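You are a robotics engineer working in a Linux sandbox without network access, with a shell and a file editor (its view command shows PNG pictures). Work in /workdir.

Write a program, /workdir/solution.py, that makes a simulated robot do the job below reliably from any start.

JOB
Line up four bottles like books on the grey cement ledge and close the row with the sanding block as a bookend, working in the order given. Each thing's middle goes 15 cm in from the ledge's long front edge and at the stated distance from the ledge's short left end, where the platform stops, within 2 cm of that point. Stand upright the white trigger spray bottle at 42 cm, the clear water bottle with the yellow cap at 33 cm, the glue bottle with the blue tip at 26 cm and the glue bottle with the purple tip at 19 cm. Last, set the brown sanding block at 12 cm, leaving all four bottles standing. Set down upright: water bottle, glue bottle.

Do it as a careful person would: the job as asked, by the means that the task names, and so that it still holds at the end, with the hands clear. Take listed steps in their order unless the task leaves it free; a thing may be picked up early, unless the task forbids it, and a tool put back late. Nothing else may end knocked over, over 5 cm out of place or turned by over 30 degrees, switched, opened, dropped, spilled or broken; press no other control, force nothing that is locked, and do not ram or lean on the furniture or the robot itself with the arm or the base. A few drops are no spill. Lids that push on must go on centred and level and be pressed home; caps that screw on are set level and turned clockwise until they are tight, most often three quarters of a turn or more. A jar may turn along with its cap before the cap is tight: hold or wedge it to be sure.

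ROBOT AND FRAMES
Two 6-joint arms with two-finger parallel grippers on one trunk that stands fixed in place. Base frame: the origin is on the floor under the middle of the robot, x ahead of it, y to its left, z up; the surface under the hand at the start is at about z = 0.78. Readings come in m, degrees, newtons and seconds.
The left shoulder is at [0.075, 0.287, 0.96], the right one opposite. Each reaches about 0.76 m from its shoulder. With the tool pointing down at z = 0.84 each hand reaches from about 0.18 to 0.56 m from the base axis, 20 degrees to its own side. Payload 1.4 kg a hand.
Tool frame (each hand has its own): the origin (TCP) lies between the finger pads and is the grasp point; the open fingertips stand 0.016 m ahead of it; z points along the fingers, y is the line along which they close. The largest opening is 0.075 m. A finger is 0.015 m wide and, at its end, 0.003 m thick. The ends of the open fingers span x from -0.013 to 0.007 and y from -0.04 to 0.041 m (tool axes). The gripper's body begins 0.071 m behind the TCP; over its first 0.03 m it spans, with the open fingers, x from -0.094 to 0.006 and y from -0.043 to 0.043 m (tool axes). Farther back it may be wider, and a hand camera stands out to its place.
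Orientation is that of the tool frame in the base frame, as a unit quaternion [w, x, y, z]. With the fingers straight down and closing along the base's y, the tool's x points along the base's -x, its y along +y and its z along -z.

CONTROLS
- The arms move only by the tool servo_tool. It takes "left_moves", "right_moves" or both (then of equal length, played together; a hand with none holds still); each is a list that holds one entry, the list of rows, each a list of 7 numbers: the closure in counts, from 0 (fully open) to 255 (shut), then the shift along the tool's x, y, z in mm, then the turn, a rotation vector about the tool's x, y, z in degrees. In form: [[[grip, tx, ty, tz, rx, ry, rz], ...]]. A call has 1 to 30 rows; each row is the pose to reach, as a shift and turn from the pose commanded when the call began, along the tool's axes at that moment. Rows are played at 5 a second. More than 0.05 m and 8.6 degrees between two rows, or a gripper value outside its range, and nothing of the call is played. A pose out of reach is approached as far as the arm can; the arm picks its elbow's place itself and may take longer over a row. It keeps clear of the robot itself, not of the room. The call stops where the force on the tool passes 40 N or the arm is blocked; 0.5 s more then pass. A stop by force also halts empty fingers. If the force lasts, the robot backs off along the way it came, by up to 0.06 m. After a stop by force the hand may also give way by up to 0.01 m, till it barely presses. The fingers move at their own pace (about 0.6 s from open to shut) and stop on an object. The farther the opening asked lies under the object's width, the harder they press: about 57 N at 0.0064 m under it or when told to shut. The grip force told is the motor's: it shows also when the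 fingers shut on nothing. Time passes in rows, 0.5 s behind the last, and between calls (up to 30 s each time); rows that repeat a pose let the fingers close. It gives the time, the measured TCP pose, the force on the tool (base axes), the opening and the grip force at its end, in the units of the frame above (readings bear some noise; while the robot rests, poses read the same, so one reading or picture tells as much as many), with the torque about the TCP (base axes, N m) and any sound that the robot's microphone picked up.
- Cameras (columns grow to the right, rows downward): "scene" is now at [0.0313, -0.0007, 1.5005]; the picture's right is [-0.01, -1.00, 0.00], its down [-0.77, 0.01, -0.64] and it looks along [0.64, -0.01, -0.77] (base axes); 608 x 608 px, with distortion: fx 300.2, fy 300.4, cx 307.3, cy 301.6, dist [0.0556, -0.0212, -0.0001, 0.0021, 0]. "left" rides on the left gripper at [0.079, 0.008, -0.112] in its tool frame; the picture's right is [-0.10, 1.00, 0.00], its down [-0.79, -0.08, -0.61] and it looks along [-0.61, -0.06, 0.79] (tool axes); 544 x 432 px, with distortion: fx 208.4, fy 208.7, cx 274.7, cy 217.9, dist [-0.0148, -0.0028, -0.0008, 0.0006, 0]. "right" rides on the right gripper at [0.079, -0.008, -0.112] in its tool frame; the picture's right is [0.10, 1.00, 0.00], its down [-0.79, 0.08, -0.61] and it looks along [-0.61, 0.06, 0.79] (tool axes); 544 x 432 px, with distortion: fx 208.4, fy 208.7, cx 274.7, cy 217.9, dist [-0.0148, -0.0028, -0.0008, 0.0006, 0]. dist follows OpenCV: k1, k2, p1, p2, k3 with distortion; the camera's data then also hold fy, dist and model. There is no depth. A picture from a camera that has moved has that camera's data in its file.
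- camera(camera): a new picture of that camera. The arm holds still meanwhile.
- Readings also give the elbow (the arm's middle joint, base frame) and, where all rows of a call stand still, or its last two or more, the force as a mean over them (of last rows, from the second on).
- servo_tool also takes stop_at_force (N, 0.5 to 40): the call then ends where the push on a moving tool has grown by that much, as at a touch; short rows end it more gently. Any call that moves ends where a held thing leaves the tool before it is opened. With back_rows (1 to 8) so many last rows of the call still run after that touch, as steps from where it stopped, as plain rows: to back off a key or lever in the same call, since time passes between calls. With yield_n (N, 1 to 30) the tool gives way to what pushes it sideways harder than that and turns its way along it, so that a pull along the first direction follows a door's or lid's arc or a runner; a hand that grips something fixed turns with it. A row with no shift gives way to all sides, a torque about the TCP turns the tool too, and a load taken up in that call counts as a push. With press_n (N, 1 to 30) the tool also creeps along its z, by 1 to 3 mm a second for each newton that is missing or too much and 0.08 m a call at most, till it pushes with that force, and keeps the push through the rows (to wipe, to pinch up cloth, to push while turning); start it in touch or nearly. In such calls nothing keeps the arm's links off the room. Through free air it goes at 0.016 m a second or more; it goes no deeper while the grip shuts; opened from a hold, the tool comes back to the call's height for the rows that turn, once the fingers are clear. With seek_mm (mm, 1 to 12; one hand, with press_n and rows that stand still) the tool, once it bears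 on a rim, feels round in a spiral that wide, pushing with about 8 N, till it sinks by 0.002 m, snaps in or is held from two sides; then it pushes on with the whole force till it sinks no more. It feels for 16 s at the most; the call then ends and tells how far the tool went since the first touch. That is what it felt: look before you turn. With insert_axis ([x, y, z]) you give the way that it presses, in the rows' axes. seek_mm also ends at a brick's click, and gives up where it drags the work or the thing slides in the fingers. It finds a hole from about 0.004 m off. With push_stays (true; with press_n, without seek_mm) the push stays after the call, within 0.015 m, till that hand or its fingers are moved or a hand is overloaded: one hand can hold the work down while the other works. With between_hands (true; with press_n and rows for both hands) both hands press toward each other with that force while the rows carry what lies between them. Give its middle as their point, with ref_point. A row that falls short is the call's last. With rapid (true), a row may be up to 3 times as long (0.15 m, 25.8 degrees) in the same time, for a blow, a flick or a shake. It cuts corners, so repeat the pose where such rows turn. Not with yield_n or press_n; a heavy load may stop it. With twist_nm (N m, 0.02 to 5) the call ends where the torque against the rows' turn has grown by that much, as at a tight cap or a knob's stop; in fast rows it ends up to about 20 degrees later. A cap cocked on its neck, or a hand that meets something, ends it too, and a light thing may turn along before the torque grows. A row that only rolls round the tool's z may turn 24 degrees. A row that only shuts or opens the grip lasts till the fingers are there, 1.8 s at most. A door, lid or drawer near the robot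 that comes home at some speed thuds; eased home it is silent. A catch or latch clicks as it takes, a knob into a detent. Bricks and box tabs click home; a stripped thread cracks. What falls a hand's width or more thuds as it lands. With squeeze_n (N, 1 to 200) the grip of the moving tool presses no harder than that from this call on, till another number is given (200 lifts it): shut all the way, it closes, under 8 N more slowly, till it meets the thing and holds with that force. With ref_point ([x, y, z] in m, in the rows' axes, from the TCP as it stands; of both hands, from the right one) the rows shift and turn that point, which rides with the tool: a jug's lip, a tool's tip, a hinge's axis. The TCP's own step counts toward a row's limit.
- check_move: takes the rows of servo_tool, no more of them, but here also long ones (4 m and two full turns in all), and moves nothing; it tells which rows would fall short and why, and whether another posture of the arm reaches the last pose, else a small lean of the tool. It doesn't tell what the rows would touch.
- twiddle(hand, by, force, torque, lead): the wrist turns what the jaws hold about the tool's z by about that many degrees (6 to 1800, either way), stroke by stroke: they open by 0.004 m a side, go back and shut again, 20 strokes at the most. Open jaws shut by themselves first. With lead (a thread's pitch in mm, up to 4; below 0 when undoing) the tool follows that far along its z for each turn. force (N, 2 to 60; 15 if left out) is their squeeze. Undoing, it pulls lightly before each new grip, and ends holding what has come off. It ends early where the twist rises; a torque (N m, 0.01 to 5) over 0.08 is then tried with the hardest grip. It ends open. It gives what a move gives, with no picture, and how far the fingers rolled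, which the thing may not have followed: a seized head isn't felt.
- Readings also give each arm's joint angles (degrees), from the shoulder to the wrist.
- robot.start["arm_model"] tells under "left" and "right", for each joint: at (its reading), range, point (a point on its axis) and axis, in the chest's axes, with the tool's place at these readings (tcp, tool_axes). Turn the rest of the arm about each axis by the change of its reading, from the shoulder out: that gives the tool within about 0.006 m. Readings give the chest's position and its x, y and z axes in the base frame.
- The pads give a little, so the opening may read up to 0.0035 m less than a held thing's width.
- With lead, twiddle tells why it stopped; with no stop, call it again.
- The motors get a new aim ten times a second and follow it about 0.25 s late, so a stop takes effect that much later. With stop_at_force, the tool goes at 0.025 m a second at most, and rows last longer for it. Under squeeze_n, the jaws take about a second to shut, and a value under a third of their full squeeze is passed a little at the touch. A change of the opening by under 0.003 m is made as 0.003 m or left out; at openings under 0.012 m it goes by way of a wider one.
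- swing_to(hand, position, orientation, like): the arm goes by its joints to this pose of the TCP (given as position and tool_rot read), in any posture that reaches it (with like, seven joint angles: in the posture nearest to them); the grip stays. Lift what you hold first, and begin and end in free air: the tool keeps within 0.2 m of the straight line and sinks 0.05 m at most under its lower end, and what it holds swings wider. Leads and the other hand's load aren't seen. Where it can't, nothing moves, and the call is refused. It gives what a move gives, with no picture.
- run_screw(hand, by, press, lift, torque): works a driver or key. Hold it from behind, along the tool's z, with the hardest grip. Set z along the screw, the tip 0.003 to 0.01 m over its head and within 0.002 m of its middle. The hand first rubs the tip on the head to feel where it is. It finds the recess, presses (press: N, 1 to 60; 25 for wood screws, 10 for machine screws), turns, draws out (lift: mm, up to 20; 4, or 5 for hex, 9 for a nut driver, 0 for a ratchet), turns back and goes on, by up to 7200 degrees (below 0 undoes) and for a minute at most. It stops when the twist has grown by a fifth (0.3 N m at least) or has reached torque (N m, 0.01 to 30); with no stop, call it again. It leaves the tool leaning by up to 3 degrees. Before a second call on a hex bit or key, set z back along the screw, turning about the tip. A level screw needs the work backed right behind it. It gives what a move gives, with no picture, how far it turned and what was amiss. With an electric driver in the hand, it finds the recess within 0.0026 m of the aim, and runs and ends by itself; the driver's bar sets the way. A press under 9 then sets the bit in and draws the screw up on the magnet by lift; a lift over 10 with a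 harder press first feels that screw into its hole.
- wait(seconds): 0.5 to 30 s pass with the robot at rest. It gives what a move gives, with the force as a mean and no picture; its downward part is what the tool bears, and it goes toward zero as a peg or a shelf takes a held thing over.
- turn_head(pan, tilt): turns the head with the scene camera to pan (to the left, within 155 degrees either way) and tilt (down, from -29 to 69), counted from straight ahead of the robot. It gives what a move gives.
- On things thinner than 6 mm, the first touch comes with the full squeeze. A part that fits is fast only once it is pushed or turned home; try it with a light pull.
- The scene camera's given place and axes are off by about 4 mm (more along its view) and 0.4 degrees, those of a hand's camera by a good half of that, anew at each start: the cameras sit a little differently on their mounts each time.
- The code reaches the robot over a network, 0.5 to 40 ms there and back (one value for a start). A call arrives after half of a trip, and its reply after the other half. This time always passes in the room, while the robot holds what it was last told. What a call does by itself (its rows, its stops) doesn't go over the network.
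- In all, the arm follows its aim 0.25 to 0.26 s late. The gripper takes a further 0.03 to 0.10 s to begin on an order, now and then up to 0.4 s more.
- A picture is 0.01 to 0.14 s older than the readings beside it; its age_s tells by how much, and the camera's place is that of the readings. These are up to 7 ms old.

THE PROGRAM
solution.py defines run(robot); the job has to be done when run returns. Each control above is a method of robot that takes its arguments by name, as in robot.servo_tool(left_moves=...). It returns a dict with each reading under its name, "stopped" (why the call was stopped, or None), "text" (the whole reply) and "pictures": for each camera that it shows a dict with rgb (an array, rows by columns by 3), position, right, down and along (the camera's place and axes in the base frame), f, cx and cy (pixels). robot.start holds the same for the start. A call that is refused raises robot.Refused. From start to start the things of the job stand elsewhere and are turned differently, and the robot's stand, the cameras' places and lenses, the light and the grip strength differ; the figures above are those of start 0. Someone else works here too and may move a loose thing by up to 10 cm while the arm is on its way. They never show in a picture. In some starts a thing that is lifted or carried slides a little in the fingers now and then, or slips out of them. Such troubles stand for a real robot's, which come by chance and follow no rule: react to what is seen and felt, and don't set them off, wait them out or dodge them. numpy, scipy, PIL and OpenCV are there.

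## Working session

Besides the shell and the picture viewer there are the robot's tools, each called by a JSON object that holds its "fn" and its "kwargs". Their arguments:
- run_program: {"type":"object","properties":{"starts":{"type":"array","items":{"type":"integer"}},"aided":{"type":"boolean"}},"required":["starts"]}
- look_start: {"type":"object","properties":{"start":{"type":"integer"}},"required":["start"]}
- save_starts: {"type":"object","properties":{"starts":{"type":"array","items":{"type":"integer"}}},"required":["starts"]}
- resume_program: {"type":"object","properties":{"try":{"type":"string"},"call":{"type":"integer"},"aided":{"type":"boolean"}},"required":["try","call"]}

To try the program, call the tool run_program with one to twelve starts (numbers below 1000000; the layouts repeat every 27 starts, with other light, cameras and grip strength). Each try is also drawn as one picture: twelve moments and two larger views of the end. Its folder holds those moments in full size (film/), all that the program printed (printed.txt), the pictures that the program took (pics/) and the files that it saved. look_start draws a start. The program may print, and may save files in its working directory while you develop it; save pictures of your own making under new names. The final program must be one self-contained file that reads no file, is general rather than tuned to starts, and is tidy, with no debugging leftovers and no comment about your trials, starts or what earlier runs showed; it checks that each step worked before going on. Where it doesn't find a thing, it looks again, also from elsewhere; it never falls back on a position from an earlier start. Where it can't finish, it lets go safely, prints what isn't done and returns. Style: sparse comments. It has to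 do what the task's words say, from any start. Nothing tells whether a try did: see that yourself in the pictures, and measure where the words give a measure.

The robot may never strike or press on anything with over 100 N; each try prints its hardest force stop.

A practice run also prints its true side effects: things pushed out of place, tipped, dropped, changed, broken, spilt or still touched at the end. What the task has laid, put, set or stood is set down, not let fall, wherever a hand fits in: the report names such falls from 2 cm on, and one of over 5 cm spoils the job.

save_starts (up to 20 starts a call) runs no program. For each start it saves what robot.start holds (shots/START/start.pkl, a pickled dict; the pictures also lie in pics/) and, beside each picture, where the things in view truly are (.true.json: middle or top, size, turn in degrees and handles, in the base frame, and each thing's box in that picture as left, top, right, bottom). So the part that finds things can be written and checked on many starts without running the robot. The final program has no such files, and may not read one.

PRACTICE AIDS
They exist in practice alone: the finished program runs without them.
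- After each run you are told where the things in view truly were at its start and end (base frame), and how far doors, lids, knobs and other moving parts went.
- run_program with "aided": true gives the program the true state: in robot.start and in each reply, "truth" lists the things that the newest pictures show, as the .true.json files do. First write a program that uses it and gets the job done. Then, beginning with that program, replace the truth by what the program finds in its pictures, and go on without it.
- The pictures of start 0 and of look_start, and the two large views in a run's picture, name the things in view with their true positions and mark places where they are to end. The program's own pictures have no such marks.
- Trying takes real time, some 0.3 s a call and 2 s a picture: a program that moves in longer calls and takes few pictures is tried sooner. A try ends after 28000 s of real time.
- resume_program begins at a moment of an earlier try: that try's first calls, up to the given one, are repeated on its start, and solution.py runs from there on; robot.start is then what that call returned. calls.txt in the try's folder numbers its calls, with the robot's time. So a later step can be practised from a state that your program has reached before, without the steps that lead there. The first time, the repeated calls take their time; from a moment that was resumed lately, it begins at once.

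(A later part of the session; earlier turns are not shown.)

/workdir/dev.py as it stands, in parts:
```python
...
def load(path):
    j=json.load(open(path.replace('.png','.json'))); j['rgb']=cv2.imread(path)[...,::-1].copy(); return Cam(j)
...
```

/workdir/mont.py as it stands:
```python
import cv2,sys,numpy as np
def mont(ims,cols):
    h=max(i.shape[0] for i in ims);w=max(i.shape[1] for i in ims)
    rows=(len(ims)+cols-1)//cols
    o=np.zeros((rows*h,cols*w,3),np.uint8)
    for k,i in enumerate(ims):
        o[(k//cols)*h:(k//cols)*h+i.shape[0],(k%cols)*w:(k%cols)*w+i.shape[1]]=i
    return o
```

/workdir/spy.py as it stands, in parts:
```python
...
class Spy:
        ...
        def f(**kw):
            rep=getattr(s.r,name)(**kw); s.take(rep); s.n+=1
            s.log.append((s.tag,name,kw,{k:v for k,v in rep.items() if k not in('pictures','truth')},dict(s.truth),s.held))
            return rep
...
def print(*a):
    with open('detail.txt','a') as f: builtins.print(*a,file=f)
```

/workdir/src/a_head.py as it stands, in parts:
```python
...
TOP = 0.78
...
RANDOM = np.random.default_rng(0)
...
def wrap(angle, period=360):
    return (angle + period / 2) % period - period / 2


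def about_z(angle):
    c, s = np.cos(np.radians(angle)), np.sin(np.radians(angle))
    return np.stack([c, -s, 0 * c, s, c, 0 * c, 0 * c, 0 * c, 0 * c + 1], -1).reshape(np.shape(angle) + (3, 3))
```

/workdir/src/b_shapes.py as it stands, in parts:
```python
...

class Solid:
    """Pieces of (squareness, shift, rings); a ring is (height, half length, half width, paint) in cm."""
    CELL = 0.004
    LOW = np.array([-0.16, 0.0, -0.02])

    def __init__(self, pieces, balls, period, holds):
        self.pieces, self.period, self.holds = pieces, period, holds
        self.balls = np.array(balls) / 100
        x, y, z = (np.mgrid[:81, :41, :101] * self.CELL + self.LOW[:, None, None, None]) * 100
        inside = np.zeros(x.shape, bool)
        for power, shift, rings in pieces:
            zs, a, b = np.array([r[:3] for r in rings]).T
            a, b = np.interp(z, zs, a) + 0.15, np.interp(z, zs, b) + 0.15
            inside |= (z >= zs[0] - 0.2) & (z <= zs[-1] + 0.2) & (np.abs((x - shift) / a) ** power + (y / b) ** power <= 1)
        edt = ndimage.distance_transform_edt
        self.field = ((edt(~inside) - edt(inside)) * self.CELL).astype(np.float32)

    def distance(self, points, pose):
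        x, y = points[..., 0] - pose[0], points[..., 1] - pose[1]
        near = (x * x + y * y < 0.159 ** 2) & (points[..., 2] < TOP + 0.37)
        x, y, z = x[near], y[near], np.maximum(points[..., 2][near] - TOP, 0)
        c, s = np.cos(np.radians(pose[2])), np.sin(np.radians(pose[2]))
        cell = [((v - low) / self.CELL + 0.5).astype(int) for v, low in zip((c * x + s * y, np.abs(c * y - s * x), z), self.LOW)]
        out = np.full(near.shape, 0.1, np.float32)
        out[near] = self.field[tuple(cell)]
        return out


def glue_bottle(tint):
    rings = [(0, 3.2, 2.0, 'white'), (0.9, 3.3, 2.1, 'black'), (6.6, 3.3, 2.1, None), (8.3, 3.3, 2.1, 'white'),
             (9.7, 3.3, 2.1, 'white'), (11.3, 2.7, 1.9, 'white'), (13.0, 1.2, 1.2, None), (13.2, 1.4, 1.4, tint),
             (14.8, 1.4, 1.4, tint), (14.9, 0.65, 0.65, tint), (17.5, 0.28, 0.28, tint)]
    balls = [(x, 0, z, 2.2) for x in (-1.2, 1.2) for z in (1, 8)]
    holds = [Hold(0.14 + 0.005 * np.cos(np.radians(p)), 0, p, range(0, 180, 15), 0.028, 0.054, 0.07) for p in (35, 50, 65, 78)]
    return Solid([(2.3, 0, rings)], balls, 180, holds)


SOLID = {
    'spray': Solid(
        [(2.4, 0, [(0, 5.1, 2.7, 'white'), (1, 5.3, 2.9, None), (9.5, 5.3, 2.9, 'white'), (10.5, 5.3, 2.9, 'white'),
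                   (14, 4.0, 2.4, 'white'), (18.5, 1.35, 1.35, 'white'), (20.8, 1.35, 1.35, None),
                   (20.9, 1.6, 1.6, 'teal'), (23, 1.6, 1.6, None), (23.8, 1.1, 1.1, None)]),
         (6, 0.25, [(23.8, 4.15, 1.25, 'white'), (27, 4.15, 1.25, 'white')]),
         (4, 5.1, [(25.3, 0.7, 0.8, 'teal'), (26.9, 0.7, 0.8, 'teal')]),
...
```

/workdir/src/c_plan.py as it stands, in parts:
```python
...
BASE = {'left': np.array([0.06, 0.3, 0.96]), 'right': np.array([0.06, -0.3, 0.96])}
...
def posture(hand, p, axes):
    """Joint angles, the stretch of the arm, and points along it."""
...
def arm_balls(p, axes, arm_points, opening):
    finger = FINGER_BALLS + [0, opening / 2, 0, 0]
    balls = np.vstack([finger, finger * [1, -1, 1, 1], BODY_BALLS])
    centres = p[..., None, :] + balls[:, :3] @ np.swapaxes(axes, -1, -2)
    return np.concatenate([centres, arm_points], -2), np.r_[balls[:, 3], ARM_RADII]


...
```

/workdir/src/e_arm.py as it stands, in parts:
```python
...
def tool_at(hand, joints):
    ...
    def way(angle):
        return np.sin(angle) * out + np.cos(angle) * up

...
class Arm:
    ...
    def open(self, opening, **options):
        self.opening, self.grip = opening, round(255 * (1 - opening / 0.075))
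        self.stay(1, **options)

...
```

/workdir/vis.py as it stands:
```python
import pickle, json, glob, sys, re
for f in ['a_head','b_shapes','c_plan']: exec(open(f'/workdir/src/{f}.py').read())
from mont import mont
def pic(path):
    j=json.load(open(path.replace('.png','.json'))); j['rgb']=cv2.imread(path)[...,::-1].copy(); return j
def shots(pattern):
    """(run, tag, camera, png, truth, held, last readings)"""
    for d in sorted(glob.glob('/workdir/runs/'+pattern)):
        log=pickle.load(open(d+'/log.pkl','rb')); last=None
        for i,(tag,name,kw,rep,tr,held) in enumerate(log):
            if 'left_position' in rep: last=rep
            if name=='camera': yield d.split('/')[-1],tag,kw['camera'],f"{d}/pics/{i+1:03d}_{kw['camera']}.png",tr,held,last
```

View /workdir/v/a.png

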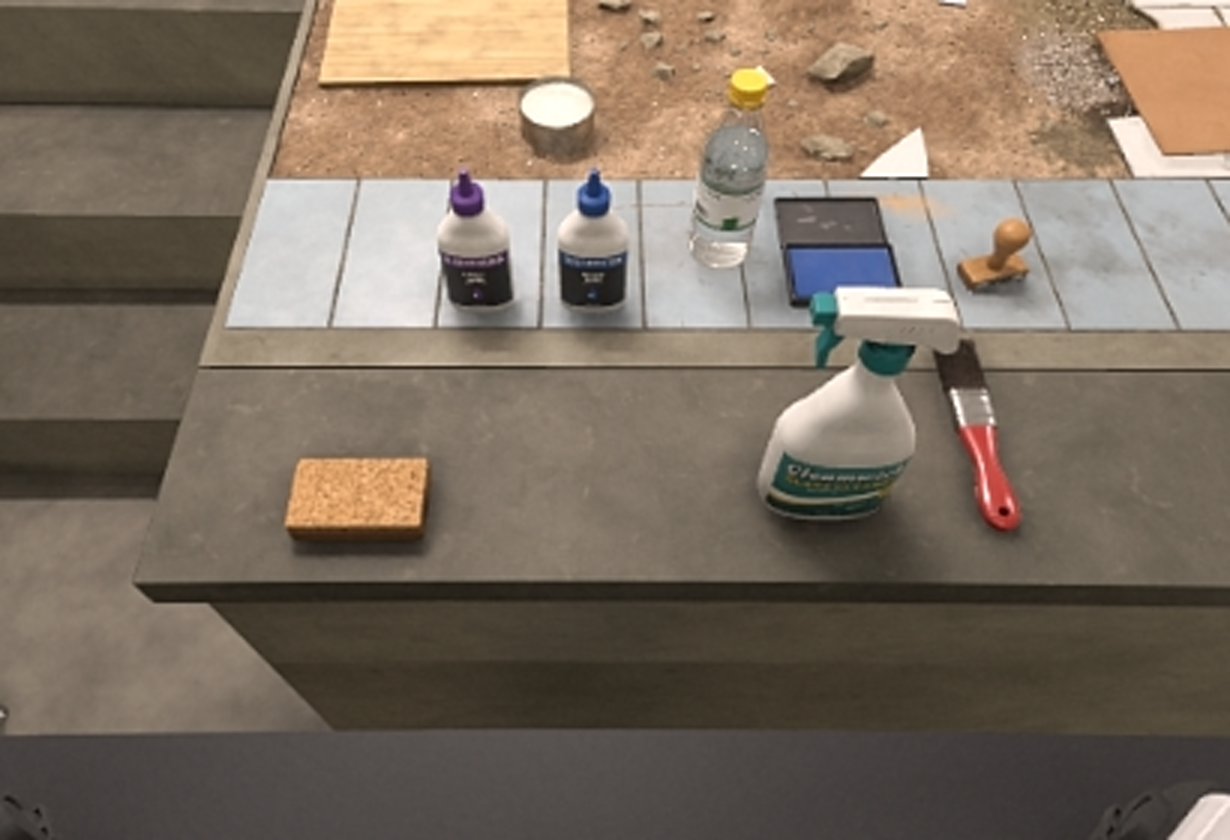

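```bash
cd /workdir; ls runs/010_start30/pics | grep png | head -8 | tr '\n' ' '; ls runs/010_start30/pics | wc -l;  ls runs/009_start27/pics | wc -l; head -12 runs/010_start30/calls.txt | tr '\n' ';'; cat > solution.py <<'E'
def run(robot):
    def show(r): print(r['right_position'], r['right_joint angles'], r['right_force'], r['right_grip_width'], [v for k,v in r.items() if 'reach' in k])
    show(robot.start)
    print(robot.check_move(right_moves=[[[255,0,0,0,0,0,0]]])['text'][:300])
    show(robot.servo_tool(right_moves=[[[255,0,0,0,0,0,0]]*2]))
    show(robot.servo_tool(right_moves=[[[105,0,0,0,0,0,0]]]))
    show(robot.servo_tool(right_moves=[[[105,0,0,0,0,0,0]]*3]))
    show(robot.servo_tool(right_moves=[[[105,0,0,-10,0,0,0]]*3]))
    show(robot.servo_tool(right_moves=[[[105,0,0,-40,0,0,0]]*3]))
E
sed -n 56,63p runs/010_start40/calls.txt | tr '\n' ';'
```

```text
000_left.png 000_right.png 000_scene.png 002_scene.png 006_scene.png 010_left.png 011_scene.png 013_left.png 190
190
1 1.2 s turn_head;2 1.2 s camera;3 4.9 s servo_tool;4 7.7 s servo_tool;5 7.7 s camera;6 18.7 s servo_tool;7 23.6 s servo_tool;8 23.6 s camera;9 23.6 s camera;10 25.7 s servo_tool;11 25.7 s camera;12 27.2 s servo_tool;56 75.7 s camera;57 75.7 s camera;58 77.8 s servo_tool;59 79.5 s servo_tool;60 79.5 s camera;61 80.9 s servo_tool;62 82.6 s servo_tool;63 82.6 s camera;
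```

{"fn": "resume_program", "kwargs": {"try": "runs/010_start40", "call": 59}}

```text
start 40: the program ran to its end; ended at 85 s after 6 calls; force stops 0; side effects: none; picture: runs/011_start40/film.png
truly, at the start (base frame, m): spray bottle middle [0.531, -0.277, 0.915], turned -90.0 degrees; cement end top [0.61, 0.03, 0.78], turned -90.0 degrees; water bottle middle [0.685, -0.141, 0.886], turned -5.0 degrees; glue bottle middle [0.68, -0.06, 0.867], turned -90.0 degrees; glue bottle middle [0.68, 0.05, 0.867], turned -90.0 degrees; sanding block middle [0.416, 0.057, 0.795], turned -90.0 degrees; spray bottle trigger middle [0.531, -0.24, 1.005], turned to -0.0 degrees (shut 0.0, open 20.0); paint brush middle [0.53, -0.4, 0.788], turned 0.0 degrees
truly, at the end (base frame, m): spray bottle middle [0.542, -0.122, 0.915], turned -35.0 degrees; cement end top [0.61, 0.03, 0.78], turned -90.0 degrees; water bottle middle [0.685, -0.141, 0.886], turned -5.0 degrees; glue bottle middle [0.546, 0.075, 0.867], turned -120.0 degrees; glue bottle middle [0.68, 0.05, 0.867], turned -90.0 degrees; sanding block middle [0.416, 0.057, 0.795], turned -90.0 degrees; spray bottle trigger middle [0.512, -0.101, 1.005], turned to -0.0 degrees (shut 0.0, open 20.0); lid middle [0.685, -0.141, 0.99], turned -5.0 degrees; paint brush middle [0.53, -0.4, 0.788], turned 0.0 degrees; ink pad middle [0.74, -0.31, 0.788], turned -90.0 degrees
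truly, parts that move: spray bottle trigger turns from 0 (shut) to 20 (open) degrees: -0 at the start, -0 to -0 on the way, -0 at the end
[0.5392, -0.1278, 0.9864] [9.2, 16.5, 0.0, 123.4, -40.6, 54.3, -6.3] [2.9, -1.4, 1.9] 0.0319 []
every row is in reach
[0.5392, -0.1278, 0.9863] [9.2, 16.6, 0.0, 123.4, -40.6, 54.2, -6.3] [-0.3, -0.4, 2.6] 0.0319 []
[0.5385, -0.1269, 0.9868] [9.3, 16.5, 0.0, 123.4, -40.4, 54.0, -6.5] [0.3, 0.2, 0.4] 0.044 ["row 1 (row 1: the arm can't take that pose from this posture; short by 0.0 m and 3.0 degrees)"]
[0.5385, -0.1269, 0.9868] [9.3, 16.5, 0.0, 123.4, -40.4, 54.0, -6.5] [0.6, -0.9, 0.6] 0.044 []
[0.5305, -0.134, 0.9744] [8.5, 16.5, 0.0, 127.0, -44.2, 53.6, -6.5] [1.5, 0.4, 1.1] 0.044 []
[0.5032, -0.1638, 0.9747] [4.2, 10.5, 0.0, 134.0, -44.0, 49.5, -7.2] [3.8, 0.9, -0.7] 0.044 []
```

```bash
cd /workdir; python3 - <<'E'
s=open('vis.py').read()
s=s.replace("last=None\n","last=None; P=iter([p for p in sorted(glob.glob(d+'/pics/*.png'),key=lambda p:int(p.split('/')[-1].split('_')[0])) if '/000_' not in p])\n").replace('''f"{d}/pics/{i+1:03d}_{kw['camera']}.png"''','next(P)')
open('vis.py','w').write(s)
from vis import *
S=[s for s in shots('010_start3[035]') if s[1]=='pre' and s[2]!='scene']
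assert all(s[2] in s[3] for s in S)
ims=[cv2.imread(s[3])[::-1,::-1] for s in S[::2][:12]]
ims=[cv2.resize(i,None,fx=.75,fy=.75,interpolation=cv2.INTER_AREA) for i in ims]
cv2.imwrite('v/a.png',np.vstack([np.hstack(ims[k:k+4]) for k in (0,4,8)]))
E
```

```text
(no output)
```

View /workdir/v/a.png

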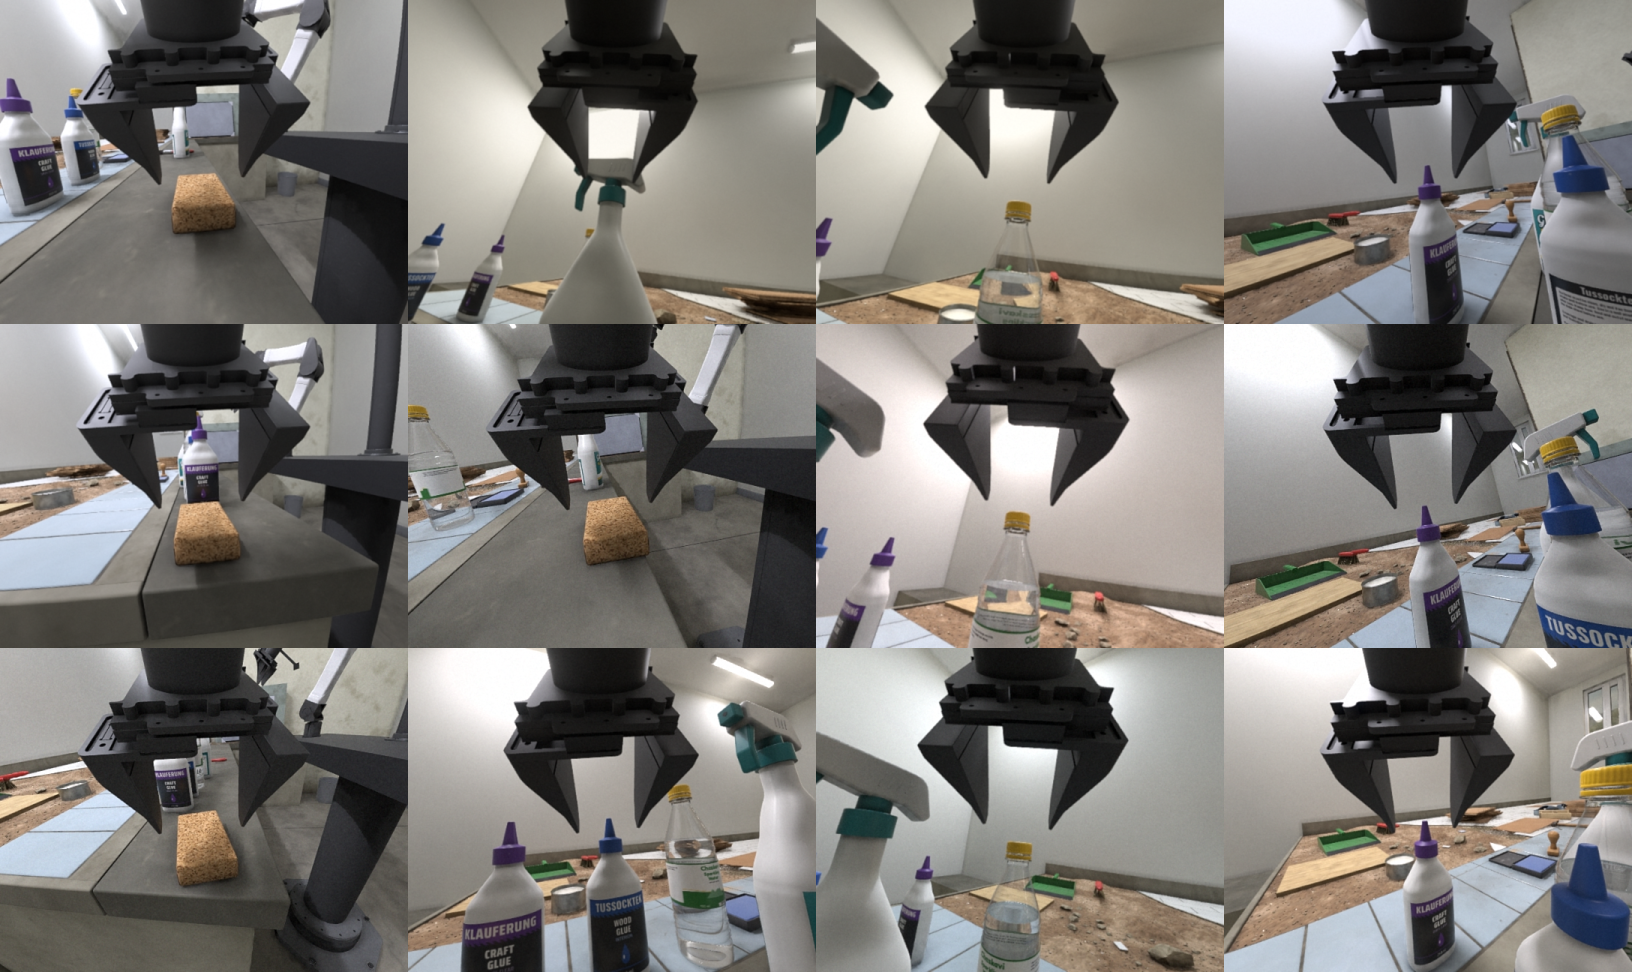

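```bash
cd /workdir; cat > src/d_view.py <<'E'
# ---------------------------------------------------------------- seeing

class View:
    """A picture and its camera."""

    def __init__(self, picture):
        self.rgb = np.ascontiguousarray(picture['rgb'], np.uint8)
        self.p = np.array(picture['position'], float)
        u, _, vt = np.linalg.svd(np.array([picture['right'], picture['down'], picture['along']], float).T)
        self.axes = u @ vt
        self.f = np.array([picture['f'], picture.get('fy', picture['f'])], float)
        self.c = np.array([picture['cx'], picture['cy']], float)
        self.dist = np.array(picture.get('dist', [0] * 5), float)
        self.hidden = np.zeros(self.rgb.shape[:2], np.uint8)

    def project(self, points):
        q = (points - self.p) @ self.axes
        depth = np.maximum(q[..., 2], 1e-3)
        x, y = q[..., 0] / depth, q[..., 1] / depth
        k1, k2, p1, p2, k3 = self.dist
        r2 = np.minimum(x * x + y * y, 3.5)
        g = 1 + r2 * (k1 + r2 * (k2 + r2 * k3))
        return np.stack([x * g + 2 * p1 * x * y + p2 * (r2 + 2 * x * x), y * g + p1 * (r2 + 2 * y * y) + 2 * p2 * x * y], -1) * self.f + self.c

    def sample(self, image, points):
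        uv = self.project(points).astype(np.float32).reshape(-1, points.shape[-2], 2)
        values = [cv2.remap(image, part, None, cv2.INTER_LINEAR) for part in np.array_split(uv, len(uv) // 30000 + 1)]
        return np.concatenate(values).reshape(points.shape[:-1] + image.shape[2:])

    def turn(self, rotation, about):
        self.p, self.axes = about + rotation @ (self.p - about), rotation @ self.axes

    def hide(self, centres, radii):
        for centre, radius in zip(centres, radii):
            ray = centre - self.p
            if ray @ self.axes[:, 2] > 0.8 * radius and np.linalg.norm(ray) > 1.1 * radius:
                a = np.linalg.svd(ray[None])[2][1:] * radius / np.sqrt(1 - radius ** 2 / (ray @ ray))
                rim = centre + about_z(np.arange(0, 360, 30))[:, :2, 0] @ a
                cv2.fillConvexPoly(self.hidden, cv2.convexHull(self.project(rim).clip(-2000, 2000).astype(np.int32)), 1)

    def edges(self):
        """Each straight edge as the normal of its plane through the camera, and its length in pixels."""
        lens = np.array([[self.f[0], 0, self.c[0]], [0, self.f[1], self.c[1]], [0, 0, 1]])
        grey = cv2.GaussianBlur(np.sqrt(self.rgb.mean(-1, dtype=np.float32) / 255) * 255, (0, 0), 0.7)
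        grey = np.clip((cv2.undistort(grey, lens, self.dist) - 40) * 1.25, 0, 255).astype(np.uint8)
        usable = cv2.erode(cv2.undistort(1 - self.hidden, lens, self.dist), np.ones((9, 9)), borderValue=0)
        found = cv2.createLineSegmentDetector(cv2.LSD_REFINE_STD, 0.7, 0.6, 0.8).detect(grey)[0]
        ends = np.zeros((0, 2, 2)) if found is None else found.reshape(-1, 2, 2).astype(float)
        length, middle = np.linalg.norm(ends[:, 0] - ends[:, 1], axis=1), ends.mean(1).astype(int)
        keep = (length > 14) & (usable[middle[:, 1].clip(0, len(grey) - 1), middle[:, 0].clip(0, grey.shape[1] - 1)] > 0)
        rays = np.concatenate([(ends[keep] - self.c) / self.f, np.ones((keep.sum(), 2, 1))], -1) @ self.axes.T
        normals = np.cross(rays[:, 0], rays[:, 1])
        return normals / np.linalg.norm(normals, axis=1, keepdims=True), length[keep]

    def misalignment(self, doubt):
        """The small turn that lines the picture's edges up with the room's axes, and its covariance."""
        normals, length = self.edges()
        noise, doubt = np.radians(0.25) + 0.25 / length, np.radians(doubt)
        steps = np.linspace(-2.2, 2.2, 17) * doubt
        turns = np.stack(np.meshgrid(steps, steps, steps), -1).reshape(-1, 3)
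        miss = np.abs(Rotation.from_rotvec(turns).as_matrix() @ normals.T).min(1) / noise
        turn = turns[((np.sqrt(length) / (1 + (miss / 1.5) ** 2)).sum(-1) - 2 * (turns ** 2).sum(-1) / doubt ** 2).argmax()]
        for _ in range(12):
            turned = Rotation.from_rotvec(turn).apply(normals)
            axis = np.abs(turned).argmin(1)
            miss, slope = turned[np.arange(len(axis)), axis], np.cross(turned, np.eye(3)[axis])
            weight = 1 / noise ** 2 / (1 + (miss / noise / 1.5) ** 2) ** 2
            covariance = np.linalg.inv(slope.T @ (slope * weight[:, None]) + np.eye(3) / doubt ** 2)
            turn = turn - covariance @ (slope.T @ (weight * miss) + turn / doubt ** 2)
        return turn, covariance


E
sed -i "s/'c_plan'\]/'c_plan','d_view','e_arm']/" vis.py; cat >> vis.py <<'E'
def hand_state(rep,h):
    w,x,y,z=rep[h+'_tool_rot']; return np.array(rep[h+'_position']),Rotation.from_quat([x,y,z,w]).as_matrix(),rep[h+'_grip_width']
def view_of(s):
    v=View(pic(s[3]))
    for h in BASE:
        p,A,w=hand_state(s[6],h); c,r=arm_balls(p,A,posture(h,p,A)[2],w); v.hide(c,r+0.003)
    return v
E
cat > t9.py <<'E'
from vis import *
out=[]
for s in shots(sys.argv[1]):
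    if s[2]=='scene': continue
    v=view_of(s); t,C=v.misalignment(3.0); p,A,w=hand_state(s[6],s[2])
    out.append((s[0],s[1],s[2],s[3],s[5],t,C,p,A))
pickle.dump(out,open(sys.argv[2],'wb'))
E
export OMP_NUM_THREADS=1; time (python3 t9.py "010_start3*" L1.pkl & python3 t9.py "0[01][09]_start[24][027]" L2.pkl; wait); python3 - <<'E'
from vis import *
L=pickle.load(open('L2.pkl','rb'))
for r in [r for r in L if r[0]=='009_start27' and r[1] in('pre','at','lifted','over','out')][:30]:
    print(r[1],r[2][0],r[4],'tool',np.degrees(r[8].T@r[5]).round(1),'base',np.degrees(r[5]).round(1),'sd',np.degrees(np.sqrt(np.diag(r[6]))).round(1),posture(r[2],r[7],r[8])[0].round())
E
```

```text
pre l None tool [-0.2 -1.4 -2.3] base [-1.4  1.3  1.9] sd [0.1 0.2 0.2] [  2.  14. 122.  45. -40. -93.]
at l None tool [ 0.1 -1.1 -2.4] base [-1.1  1.7  1.7] sd [0.1 0.2 0.3] [ -5.  20. 128.  28. -40. -83.]
lifted l block tool [-0.1 -0.8 -1.7] base [-0.8  1.   1.4] sd [0.1 0.2 0.3] [ -5.  17. 126.  33. -40. -83.]
over l block tool [-0.  -1.8 -1.9] base [-2.   0.7  1.5] sd [0.1 0.2 0.2] [ 12.  29. 107.  40. -40. -86.]
out l block tool [ 0.2 -2.  -2. ] base [-2.3  0.9  1.4] sd [0.1 0.1 0.2] [ 18.  28. 103.  51. -40. -94.]
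pre l None tool [ 0.7  1.5 -1.8] base [1.5 1.9 0.2] sd [0.2 0.2 0.2] [-44.  23.  73.  32. -40. -26.]
at l None tool [ 0.4  2.1 -1.1] base [2.1 1.2 0.2] sd [0.1 0.2 0.2] [-50.  36.  63.  26. -34. -21.]
lifted l spray tool [ 0.8  2.7 -1.6] base [2.6 1.8 0. ] sd [0.2 0.2 0.2] [-50.  37.  58.  30. -34. -21.]
over l spray tool [-0.   1.2  1.7] base [ 1.5  1.2 -0.8] sd [0.1 0.2 0.2] [-55.  27.  70.  36.  47.  34.]
out l spray tool [-1.7  0.6  1.6] base [2.2 0.6 0.7] sd [0.2 0.3 0.3] [-64.  21.  75.  47.  53.  45.]
pre r None tool [ 1.9  2.1 -3.2] base [-3.7  2.1 -0.4] sd [0.2 0.2 0.3] [ 22.  19.  96.   2. -20. -10.]
at r None tool [ 5.8 -1.4 -1.7] base [-3.9 -1.4 -4.5] sd [0.1 0.2 0.4] [ 19.  34.  82.   1. -18.  -8.]
lifted r water tool [ 3.6 -1.7  0.6] base [-1.  -1.7 -3.5] sd [0.2 0.2 0.6] [ 19.  33.  77.   6. -17.  -8.]
over r water tool [ 2.8 -1.5 -4.5] base [-5.5 -0.  -0.6] sd [0.1 0.2 0.2] [ 55.  28.  79.  36. -58. -49.]
out r water tool [ 2.2 -2.2 -4.7] base [-5.6 -0.8  0. ] sd [0.1 0.2 0.2] [ 63.  27.  79.  51. -63. -63.]
pre l None tool [-0.1 -0.3 -1.9] base [-0.3  1.4  1.3] sd [0.1 0.2 0.2] [-20.  27.  66.  65. -46. -60.]
at l None tool [ 0.7  0.3 -1.9] base [0.3 1.9 0.7] sd [0.1 0.2 0.2] [-27.  29.  74.  49. -44. -52.]
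lifted l water tool [ 0.6  0.4 -2.1] base [0.4 2.1 0.9] sd [0.1 0.2 0.2] [-27.  29.  69.  53. -43. -52.]
over l water tool [ 0.8  0.5 -1.7] base [0.5 1.9 0.5] sd [0.1 0.2 0.2] [-25.  25.  75.  53. -44. -54.]
out l water tool [ 1.  -0.1 -2. ] base [-0.1  2.2  0.5] sd [0.1 0.2 0.2] [-18.  23.  73.  65. -47. -63.]
pre l None tool [ 0.7  0.7 -1.5] base [-0.2  1.7  0.5] sd [0.2 0.2 0.2] [-22.  36.  70.  31. -28. -27.]
at l None tool [ 0.9  1.  -1.7] base [-0.1  2.1  0.4] sd [0.2 0.1 0.2] [-25.  48.  59.  29. -26. -24.]
lifted l blue tool [ 0.4  2.3 -1.3] base [1.4 2.2 0.5] sd [0.3 0.1 0.2] [-25.  49.  55.  33. -26. -24.]
over l blue tool [ 1.3 -0.2 -1.8] base [-0.8  2.1  0.2] sd [0.2 0.2 0.3] [-11.  27.  87.  39. -44. -53.]
out l blue tool [ 0.9 -0.5 -1.9] base [-1.   1.9  0.6] sd [0.1 0.2 0.2] [ -4.  24.  86.  50. -46. -62.]
pre l None tool [ 0.1  2.  -0.8] base [-0.   2.1  0.6] sd [0.2 0.2 0.2] [-25.  13.  94.  39.   6.   8.]
at l None tool [ 0.4  1.5 -0.5] base [-0.1  1.6  0.2] sd [0.2 0.2 0.2] [-24.  23.  93.  30.   5.   7.]
lifted l blue tool [ 0.5  1.9 -0.7] base [-0.3  2.   0.2] sd [0.2 0.2 0.2] [-24.  22.  90.  34.   5.   7.]
over l blue tool [ 0.9 -0.1 -1.9] base [-0.1  1.8  1. ] sd [0.1 0.2 0.2] [-21.  26.  81.  59. -33. -65.]
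out l blue tool [ 0.7 -0.4 -1.6] base [-0.4  1.5  0.9] sd [0.1 0.2 0.1] [-16.  25.  76.  70. -33. -71.]
real	0m12.510s
user	0m20.555s
sys	0m0.778s
```

```bash
cd /workdir; cat > t10.py <<'E'
from vis import *
L=pickle.load(open('L1.pkl','rb'))+pickle.load(open('L2.pkl','rb'))
W={'spray':8.2,'water':4.6,'blue':2.9,'purple':2.9,'block':.8}
def jac(h,q):
    P,A=tool_at(h,q+0.01*np.eye(7,6))
    return (P[:6]-P[6]).T/np.radians(.01),Rotation.from_matrix(A[:6]@A[6].T).as_rotvec().T/np.radians(.01)
for run in sorted({r[0] for r in L}):
  for h in BASE:
    R=[r for r in L if r[0]==run and r[2]==h]
    if len(R)<20: continue
    X=[];Y=[]
    for r in R:
        q=posture(h,r[7],r[8])[0]; Jp,Jr=jac(h,q); w=W[r[4]] if r[1] in('lifted','over') else 0
        X.append(np.c_[Jr,-Jr[:,1:3]@Jp[2,1:3]*w,-Jr[:,3:]@Jp[2,3:]*w,r[8]]); Y.append(np.degrees(r[5]))
    X=np.array(X);Y=np.array(Y); wt=np.ones(len(Y))
    prior=np.diag(1/np.array([2]*6+[1,1]+[.3]*3)**2)*.25
    for i in range(20):
        A=(X*wt[:,None,None]).reshape(-1,X.shape[2]); b=(Y*wt[:,None]).ravel()
        c=np.linalg.solve(A.T@A+prior,A.T@b); res=Y-X@c; e=np.linalg.norm(res,axis=1); wt=1/np.sqrt(1+(e/.8)**4)
    print(run,h[0],len(R),'c',c[:8].round(1),'raw',np.median(np.linalg.norm(Y,axis=1)).round(1),'res',np.percentile(e,[50,75,90]).round(1),'out>2:',(e>2).sum())
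E
python3 t10.py
```

```text
009_start27 l 56 c [ 1.3  0.5  0.5  0.5 -1.5 -0.1  0.   0.7] raw 2.2 res [0.5 0.6 1.1] out>2: 0
010_start30 l 35 c [ 0.9  0.9  0.9  0.9 -2.3 -2.5 -0.   0.6] raw 2.4 res [0.4 0.5 0.7] out>2: 0
010_start30 r 28 c [ 0.7 -0.7 -0.7 -0.7 -0.7 -0.7 -0.   0.4] raw 2.7 res [0.6 0.8 1.8] out>2: 3
010_start33 l 42 c [-0.3 -0.7 -0.7 -0.7  1.3 -1.4  0.1  0.1] raw 3.7 res [0.4 0.6 1. ] out>2: 1
010_start35 l 42 c [ 0.5  0.4  0.4  0.4 -0.8  0.7  0.   0.4] raw 2.0 res [0.2 0.4 0.5] out>2: 0
010_start40 l 49 c [ 0.4  0.3  0.3  0.3 -1.2 -2.4  0.   0.4] raw 2.1 res [0.4 0.7 1. ] out>2: 2
010_start42 l 49 c [ 0.3  0.1  0.1  0.1  0.2 -0.8  0.   0.2] raw 0.9 res [0.4 0.5 0.9] out>2: 0
010_start47 l 42 c [ 0.3  0.3  0.3  0.3 -0.1 -1.6  0.   0.2] raw 1.2 res [0.4 0.5 0.7] out>2: 1
010_start47 r 21 c [ 0.3  1.2  1.2  1.2  0.5 -2.8 -0.   0.6] raw 3.2 res [0.6 1.2 3.7] out>2: 4
```

```bash
cd /workdir; python3 - <<'E'
s=open('src/b_shapes.py').read()
s=s.replace('''        self.field = ((edt(~inside) - edt(inside)) * self.CELL).astype(np.float32)
''','''        self.field = ((edt(~inside) - edt(inside)) * self.CELL).astype(np.float32)
        self.skin = {}
        for power, shift, rings in pieces:
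            rings = [(rings[0][0], 0.01, 0.01, rings[0][3])] * (rings[0][0] > 0) + rings + [(rings[-1][0], 0.01, 0.01, None)]
            for low, high in zip(rings, rings[1:]):
                if low[3]:
                    patch = self.band(power, shift, low[:3], high[:3], SPACING.get(low[3], 0.13))
                    self.skin[low[3]] = np.vstack([self.skin.get(low[3], patch[:0]), patch])
        self.skin = {paint: RANDOM.permutation(patch) for paint, patch in self.skin.items()}

    @staticmethod
    def band(power, shift, low, high, spacing):
        """Evenly spread surface points between two rings, each with its normal scaled by its area."""
        size = np.maximum(low, high)[1:]
        outline = about_z(np.linspace(0, 360, 241))[:, :2, 0]
        outline /= (np.abs(outline) ** power).sum(1, keepdims=True) ** (1 / power)
        arc = np.r_[0, np.cumsum(np.linalg.norm(np.diff(outline * size, axis=0), axis=1))]
        count = int(arc[-1] * np.linalg.norm(np.subtract(high, low)) / spacing ** 2) + 12

        def at(s, t):
            z, a, b = (np.array(low) + t[:, None] * np.subtract(high, low)).T
            x, y = (np.interp(s % 1 * arc[-1], arc, v) for v in outline.T)
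            return np.stack([shift + a * x, b * y, z], -1) / 100

        s, t = np.arange(count) * 0.618034, (np.arange(count) + 0.5) / count
        normals = np.cross(at(s + 1e-3, t) - at(s - 1e-3, t), at(s, t + 1e-3) - at(s, t - 1e-3)) / 4e-6 / count
        return np.c_[at(s, t), normals]
''')
s=s.replace('''

class Solid:''','''
SPACING = {'body': 0.45, 'cork': 0.22}


class Solid:''',1)
s=s.replace("'white'","'body'").replace("'black'","'body'").replace("(6.6, 3.3, 2.1, None), (8.3, 3.3, 2.1, 'body'),\n             (9.7","(9.7").replace("(0.9, 3.3, 2.1, 'body'), (9.7","(0.9, 3.3, 2.1, 'body'),\n             (9.7").replace("(1, 5.3, 2.9, None), (9.5, 5.3, 2.9, 'body')","(1, 5.3, 2.9, 'body')").replace("(5.5, 3.2, 3.2, 'body'), (10.9, 3.2, 3.2, None),","")
open('src/b_shapes.py','w').write(s)
s=open('src/d_view.py').read()
s=s.replace('''class View:''','''# Each paint as hue, its leeway, and the least saturation.
PAINTS = {'blue': (215, 14, 0.5), 'purple': (275, 22, 0.35), 'yellow': (46, 10, 0.62), 'teal': (178, 22, 0.42), 'cork': (29, 10, 0.38)}


class View:''')
s=s.replace('''        self.hidden = np.zeros(self.rgb.shape[:2], np.uint8)
''','''        self.hidden = np.zeros(self.rgb.shape[:2], np.uint8)
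        self.maps = {}
        image = self.rgb.astype(np.float32)
        plain = image[(np.ptp(image, axis=-1) < 0.25 * image.max(-1)) & (image.min(-1) > 60) & (image.max(-1) < 245)]
        cast = np.median(plain / plain.mean(-1, keepdims=True), axis=0) if len(plain) > 500 else 1
        self.image = image / (cast / np.array([1.03, 1.0, 0.96])).astype(np.float32)
''')
s=s.replace('''    def edges(self):''','''    def paint(self, name):
        """From -1 to 1: how surely each pixel has this paint; 0 where the robot is in the way."""
        if name not in self.maps:
            hue, saturation, value = cv2.split(cv2.cvtColor(cv2.GaussianBlur(self.image, (0, 0), 0.7), cv2.COLOR_RGB2HSV))
            if name == 'body':
                share = self.bottle_share(hue, saturation, value)
            else:
                centre, leeway, least = PAINTS[name]
                core = (np.abs(wrap(hue - centre)) < leeway) & (saturation > least) & (saturation * value > 14)
                core = ndimage.binary_opening(core, np.ones((2, 2)))
                chroma = self.image @ np.cos(np.radians(centre - np.array([0, 120, 240]))).astype(np.float32)
                full = cv2.dilate(cv2.GaussianBlur(chroma, (0, 0), 0.7) * core, np.ones((5, 5)))
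                share = np.where(full > 0, np.clip(chroma / (full + 1e-3), 0, 1), 0)
                share = np.maximum(np.clip(1.6 * share - 0.22, 0, 1), ndimage.binary_erosion(ndimage.binary_closing(core), iterations=2))
            unknown = (self.hidden > 0) & ((value < 75) if name != 'body' else True)
            unknown |= (self.hidden > 0) & (share < 0.5) & self.far
            self.maps[name] = cv2.GaussianBlur(np.where(unknown & ((share < 0.5) | (name == 'body')), 0, 2 * share - 1).astype(np.float32), (0, 0), 0.6)
        return self.maps[name]

    def bottle_share(self, hue, saturation, value):
        """White plastic, dark labels and strong print, as against grey cement and pale blue tiles."""
        grey = np.median(self.sample(value, np.mgrid[0.42:0.5:0.01, -0.3:0.3:0.02, TOP:TOP + 0.01].reshape(3, -1).T))
        warm = (self.image[..., 0] - self.image[..., 2]) / (value + 10)
        white = np.clip((value / grey - 1.15) / 0.35, 0, 1) * np.clip((warm + 0.07) / 0.06, 0, 1) * np.clip((0.26 - warm) / 0.08, 0, 1)
        dark = np.clip((0.72 - value / grey) / 0.25, 0, 1)
        return np.maximum.reduce([white, dark, np.clip((saturation - 0.28) / 0.15, 0, 1) * (hue > 100) * (hue < 300)])

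    def edges(self):''')
s=s.replace("        self.maps = {}\n","        self.maps, self.far = {}, self.p[2] > 1.35\n")
open('src/d_view.py','w').write(s)
from vis import *
S=[s for s in shots('010_start*') if s[1]=='survey']
rows=[]
for s in [S[0],S[14],S[25],S[33],S[48],S[60]]:
    v=view_of(s); crop=lambda i:cv2.resize(i[225:410,170:450],None,fx=1.4,fy=1.4,interpolation=cv2.INTER_LINEAR)
    col=np.zeros_like(v.rgb,np.float32)
    for k,c in dict(blue=(0,80,255),purple=(255,0,255),yellow=(255,255,0),teal=(0,255,200),cork=(255,120,0)).items(): col+=(v.paint(k)[...,None].clip(0,1))*c
    rows.append(np.vstack([crop(v.rgb),crop(col.clip(0,255).astype(np.uint8)),crop(np.dstack([((v.paint('body')+1)*127).astype(np.uint8)]*3))]))
cv2.imwrite('v/a.png',np.hstack(rows[:4])[...,::-1])
print({k:{p:len(x) for p,x in s.skin.items()} for k,s in SOLID.items()})
E
```

```text
{'spray': {'body': 3840, 'teal': 3609}, 'water': {'yellow': 2134}, 'blue': {'body': 1214, 'blue': 2168}, 'purple': {'body': 1214, 'purple': 2168}, 'block': {'cork': 6392}}
```

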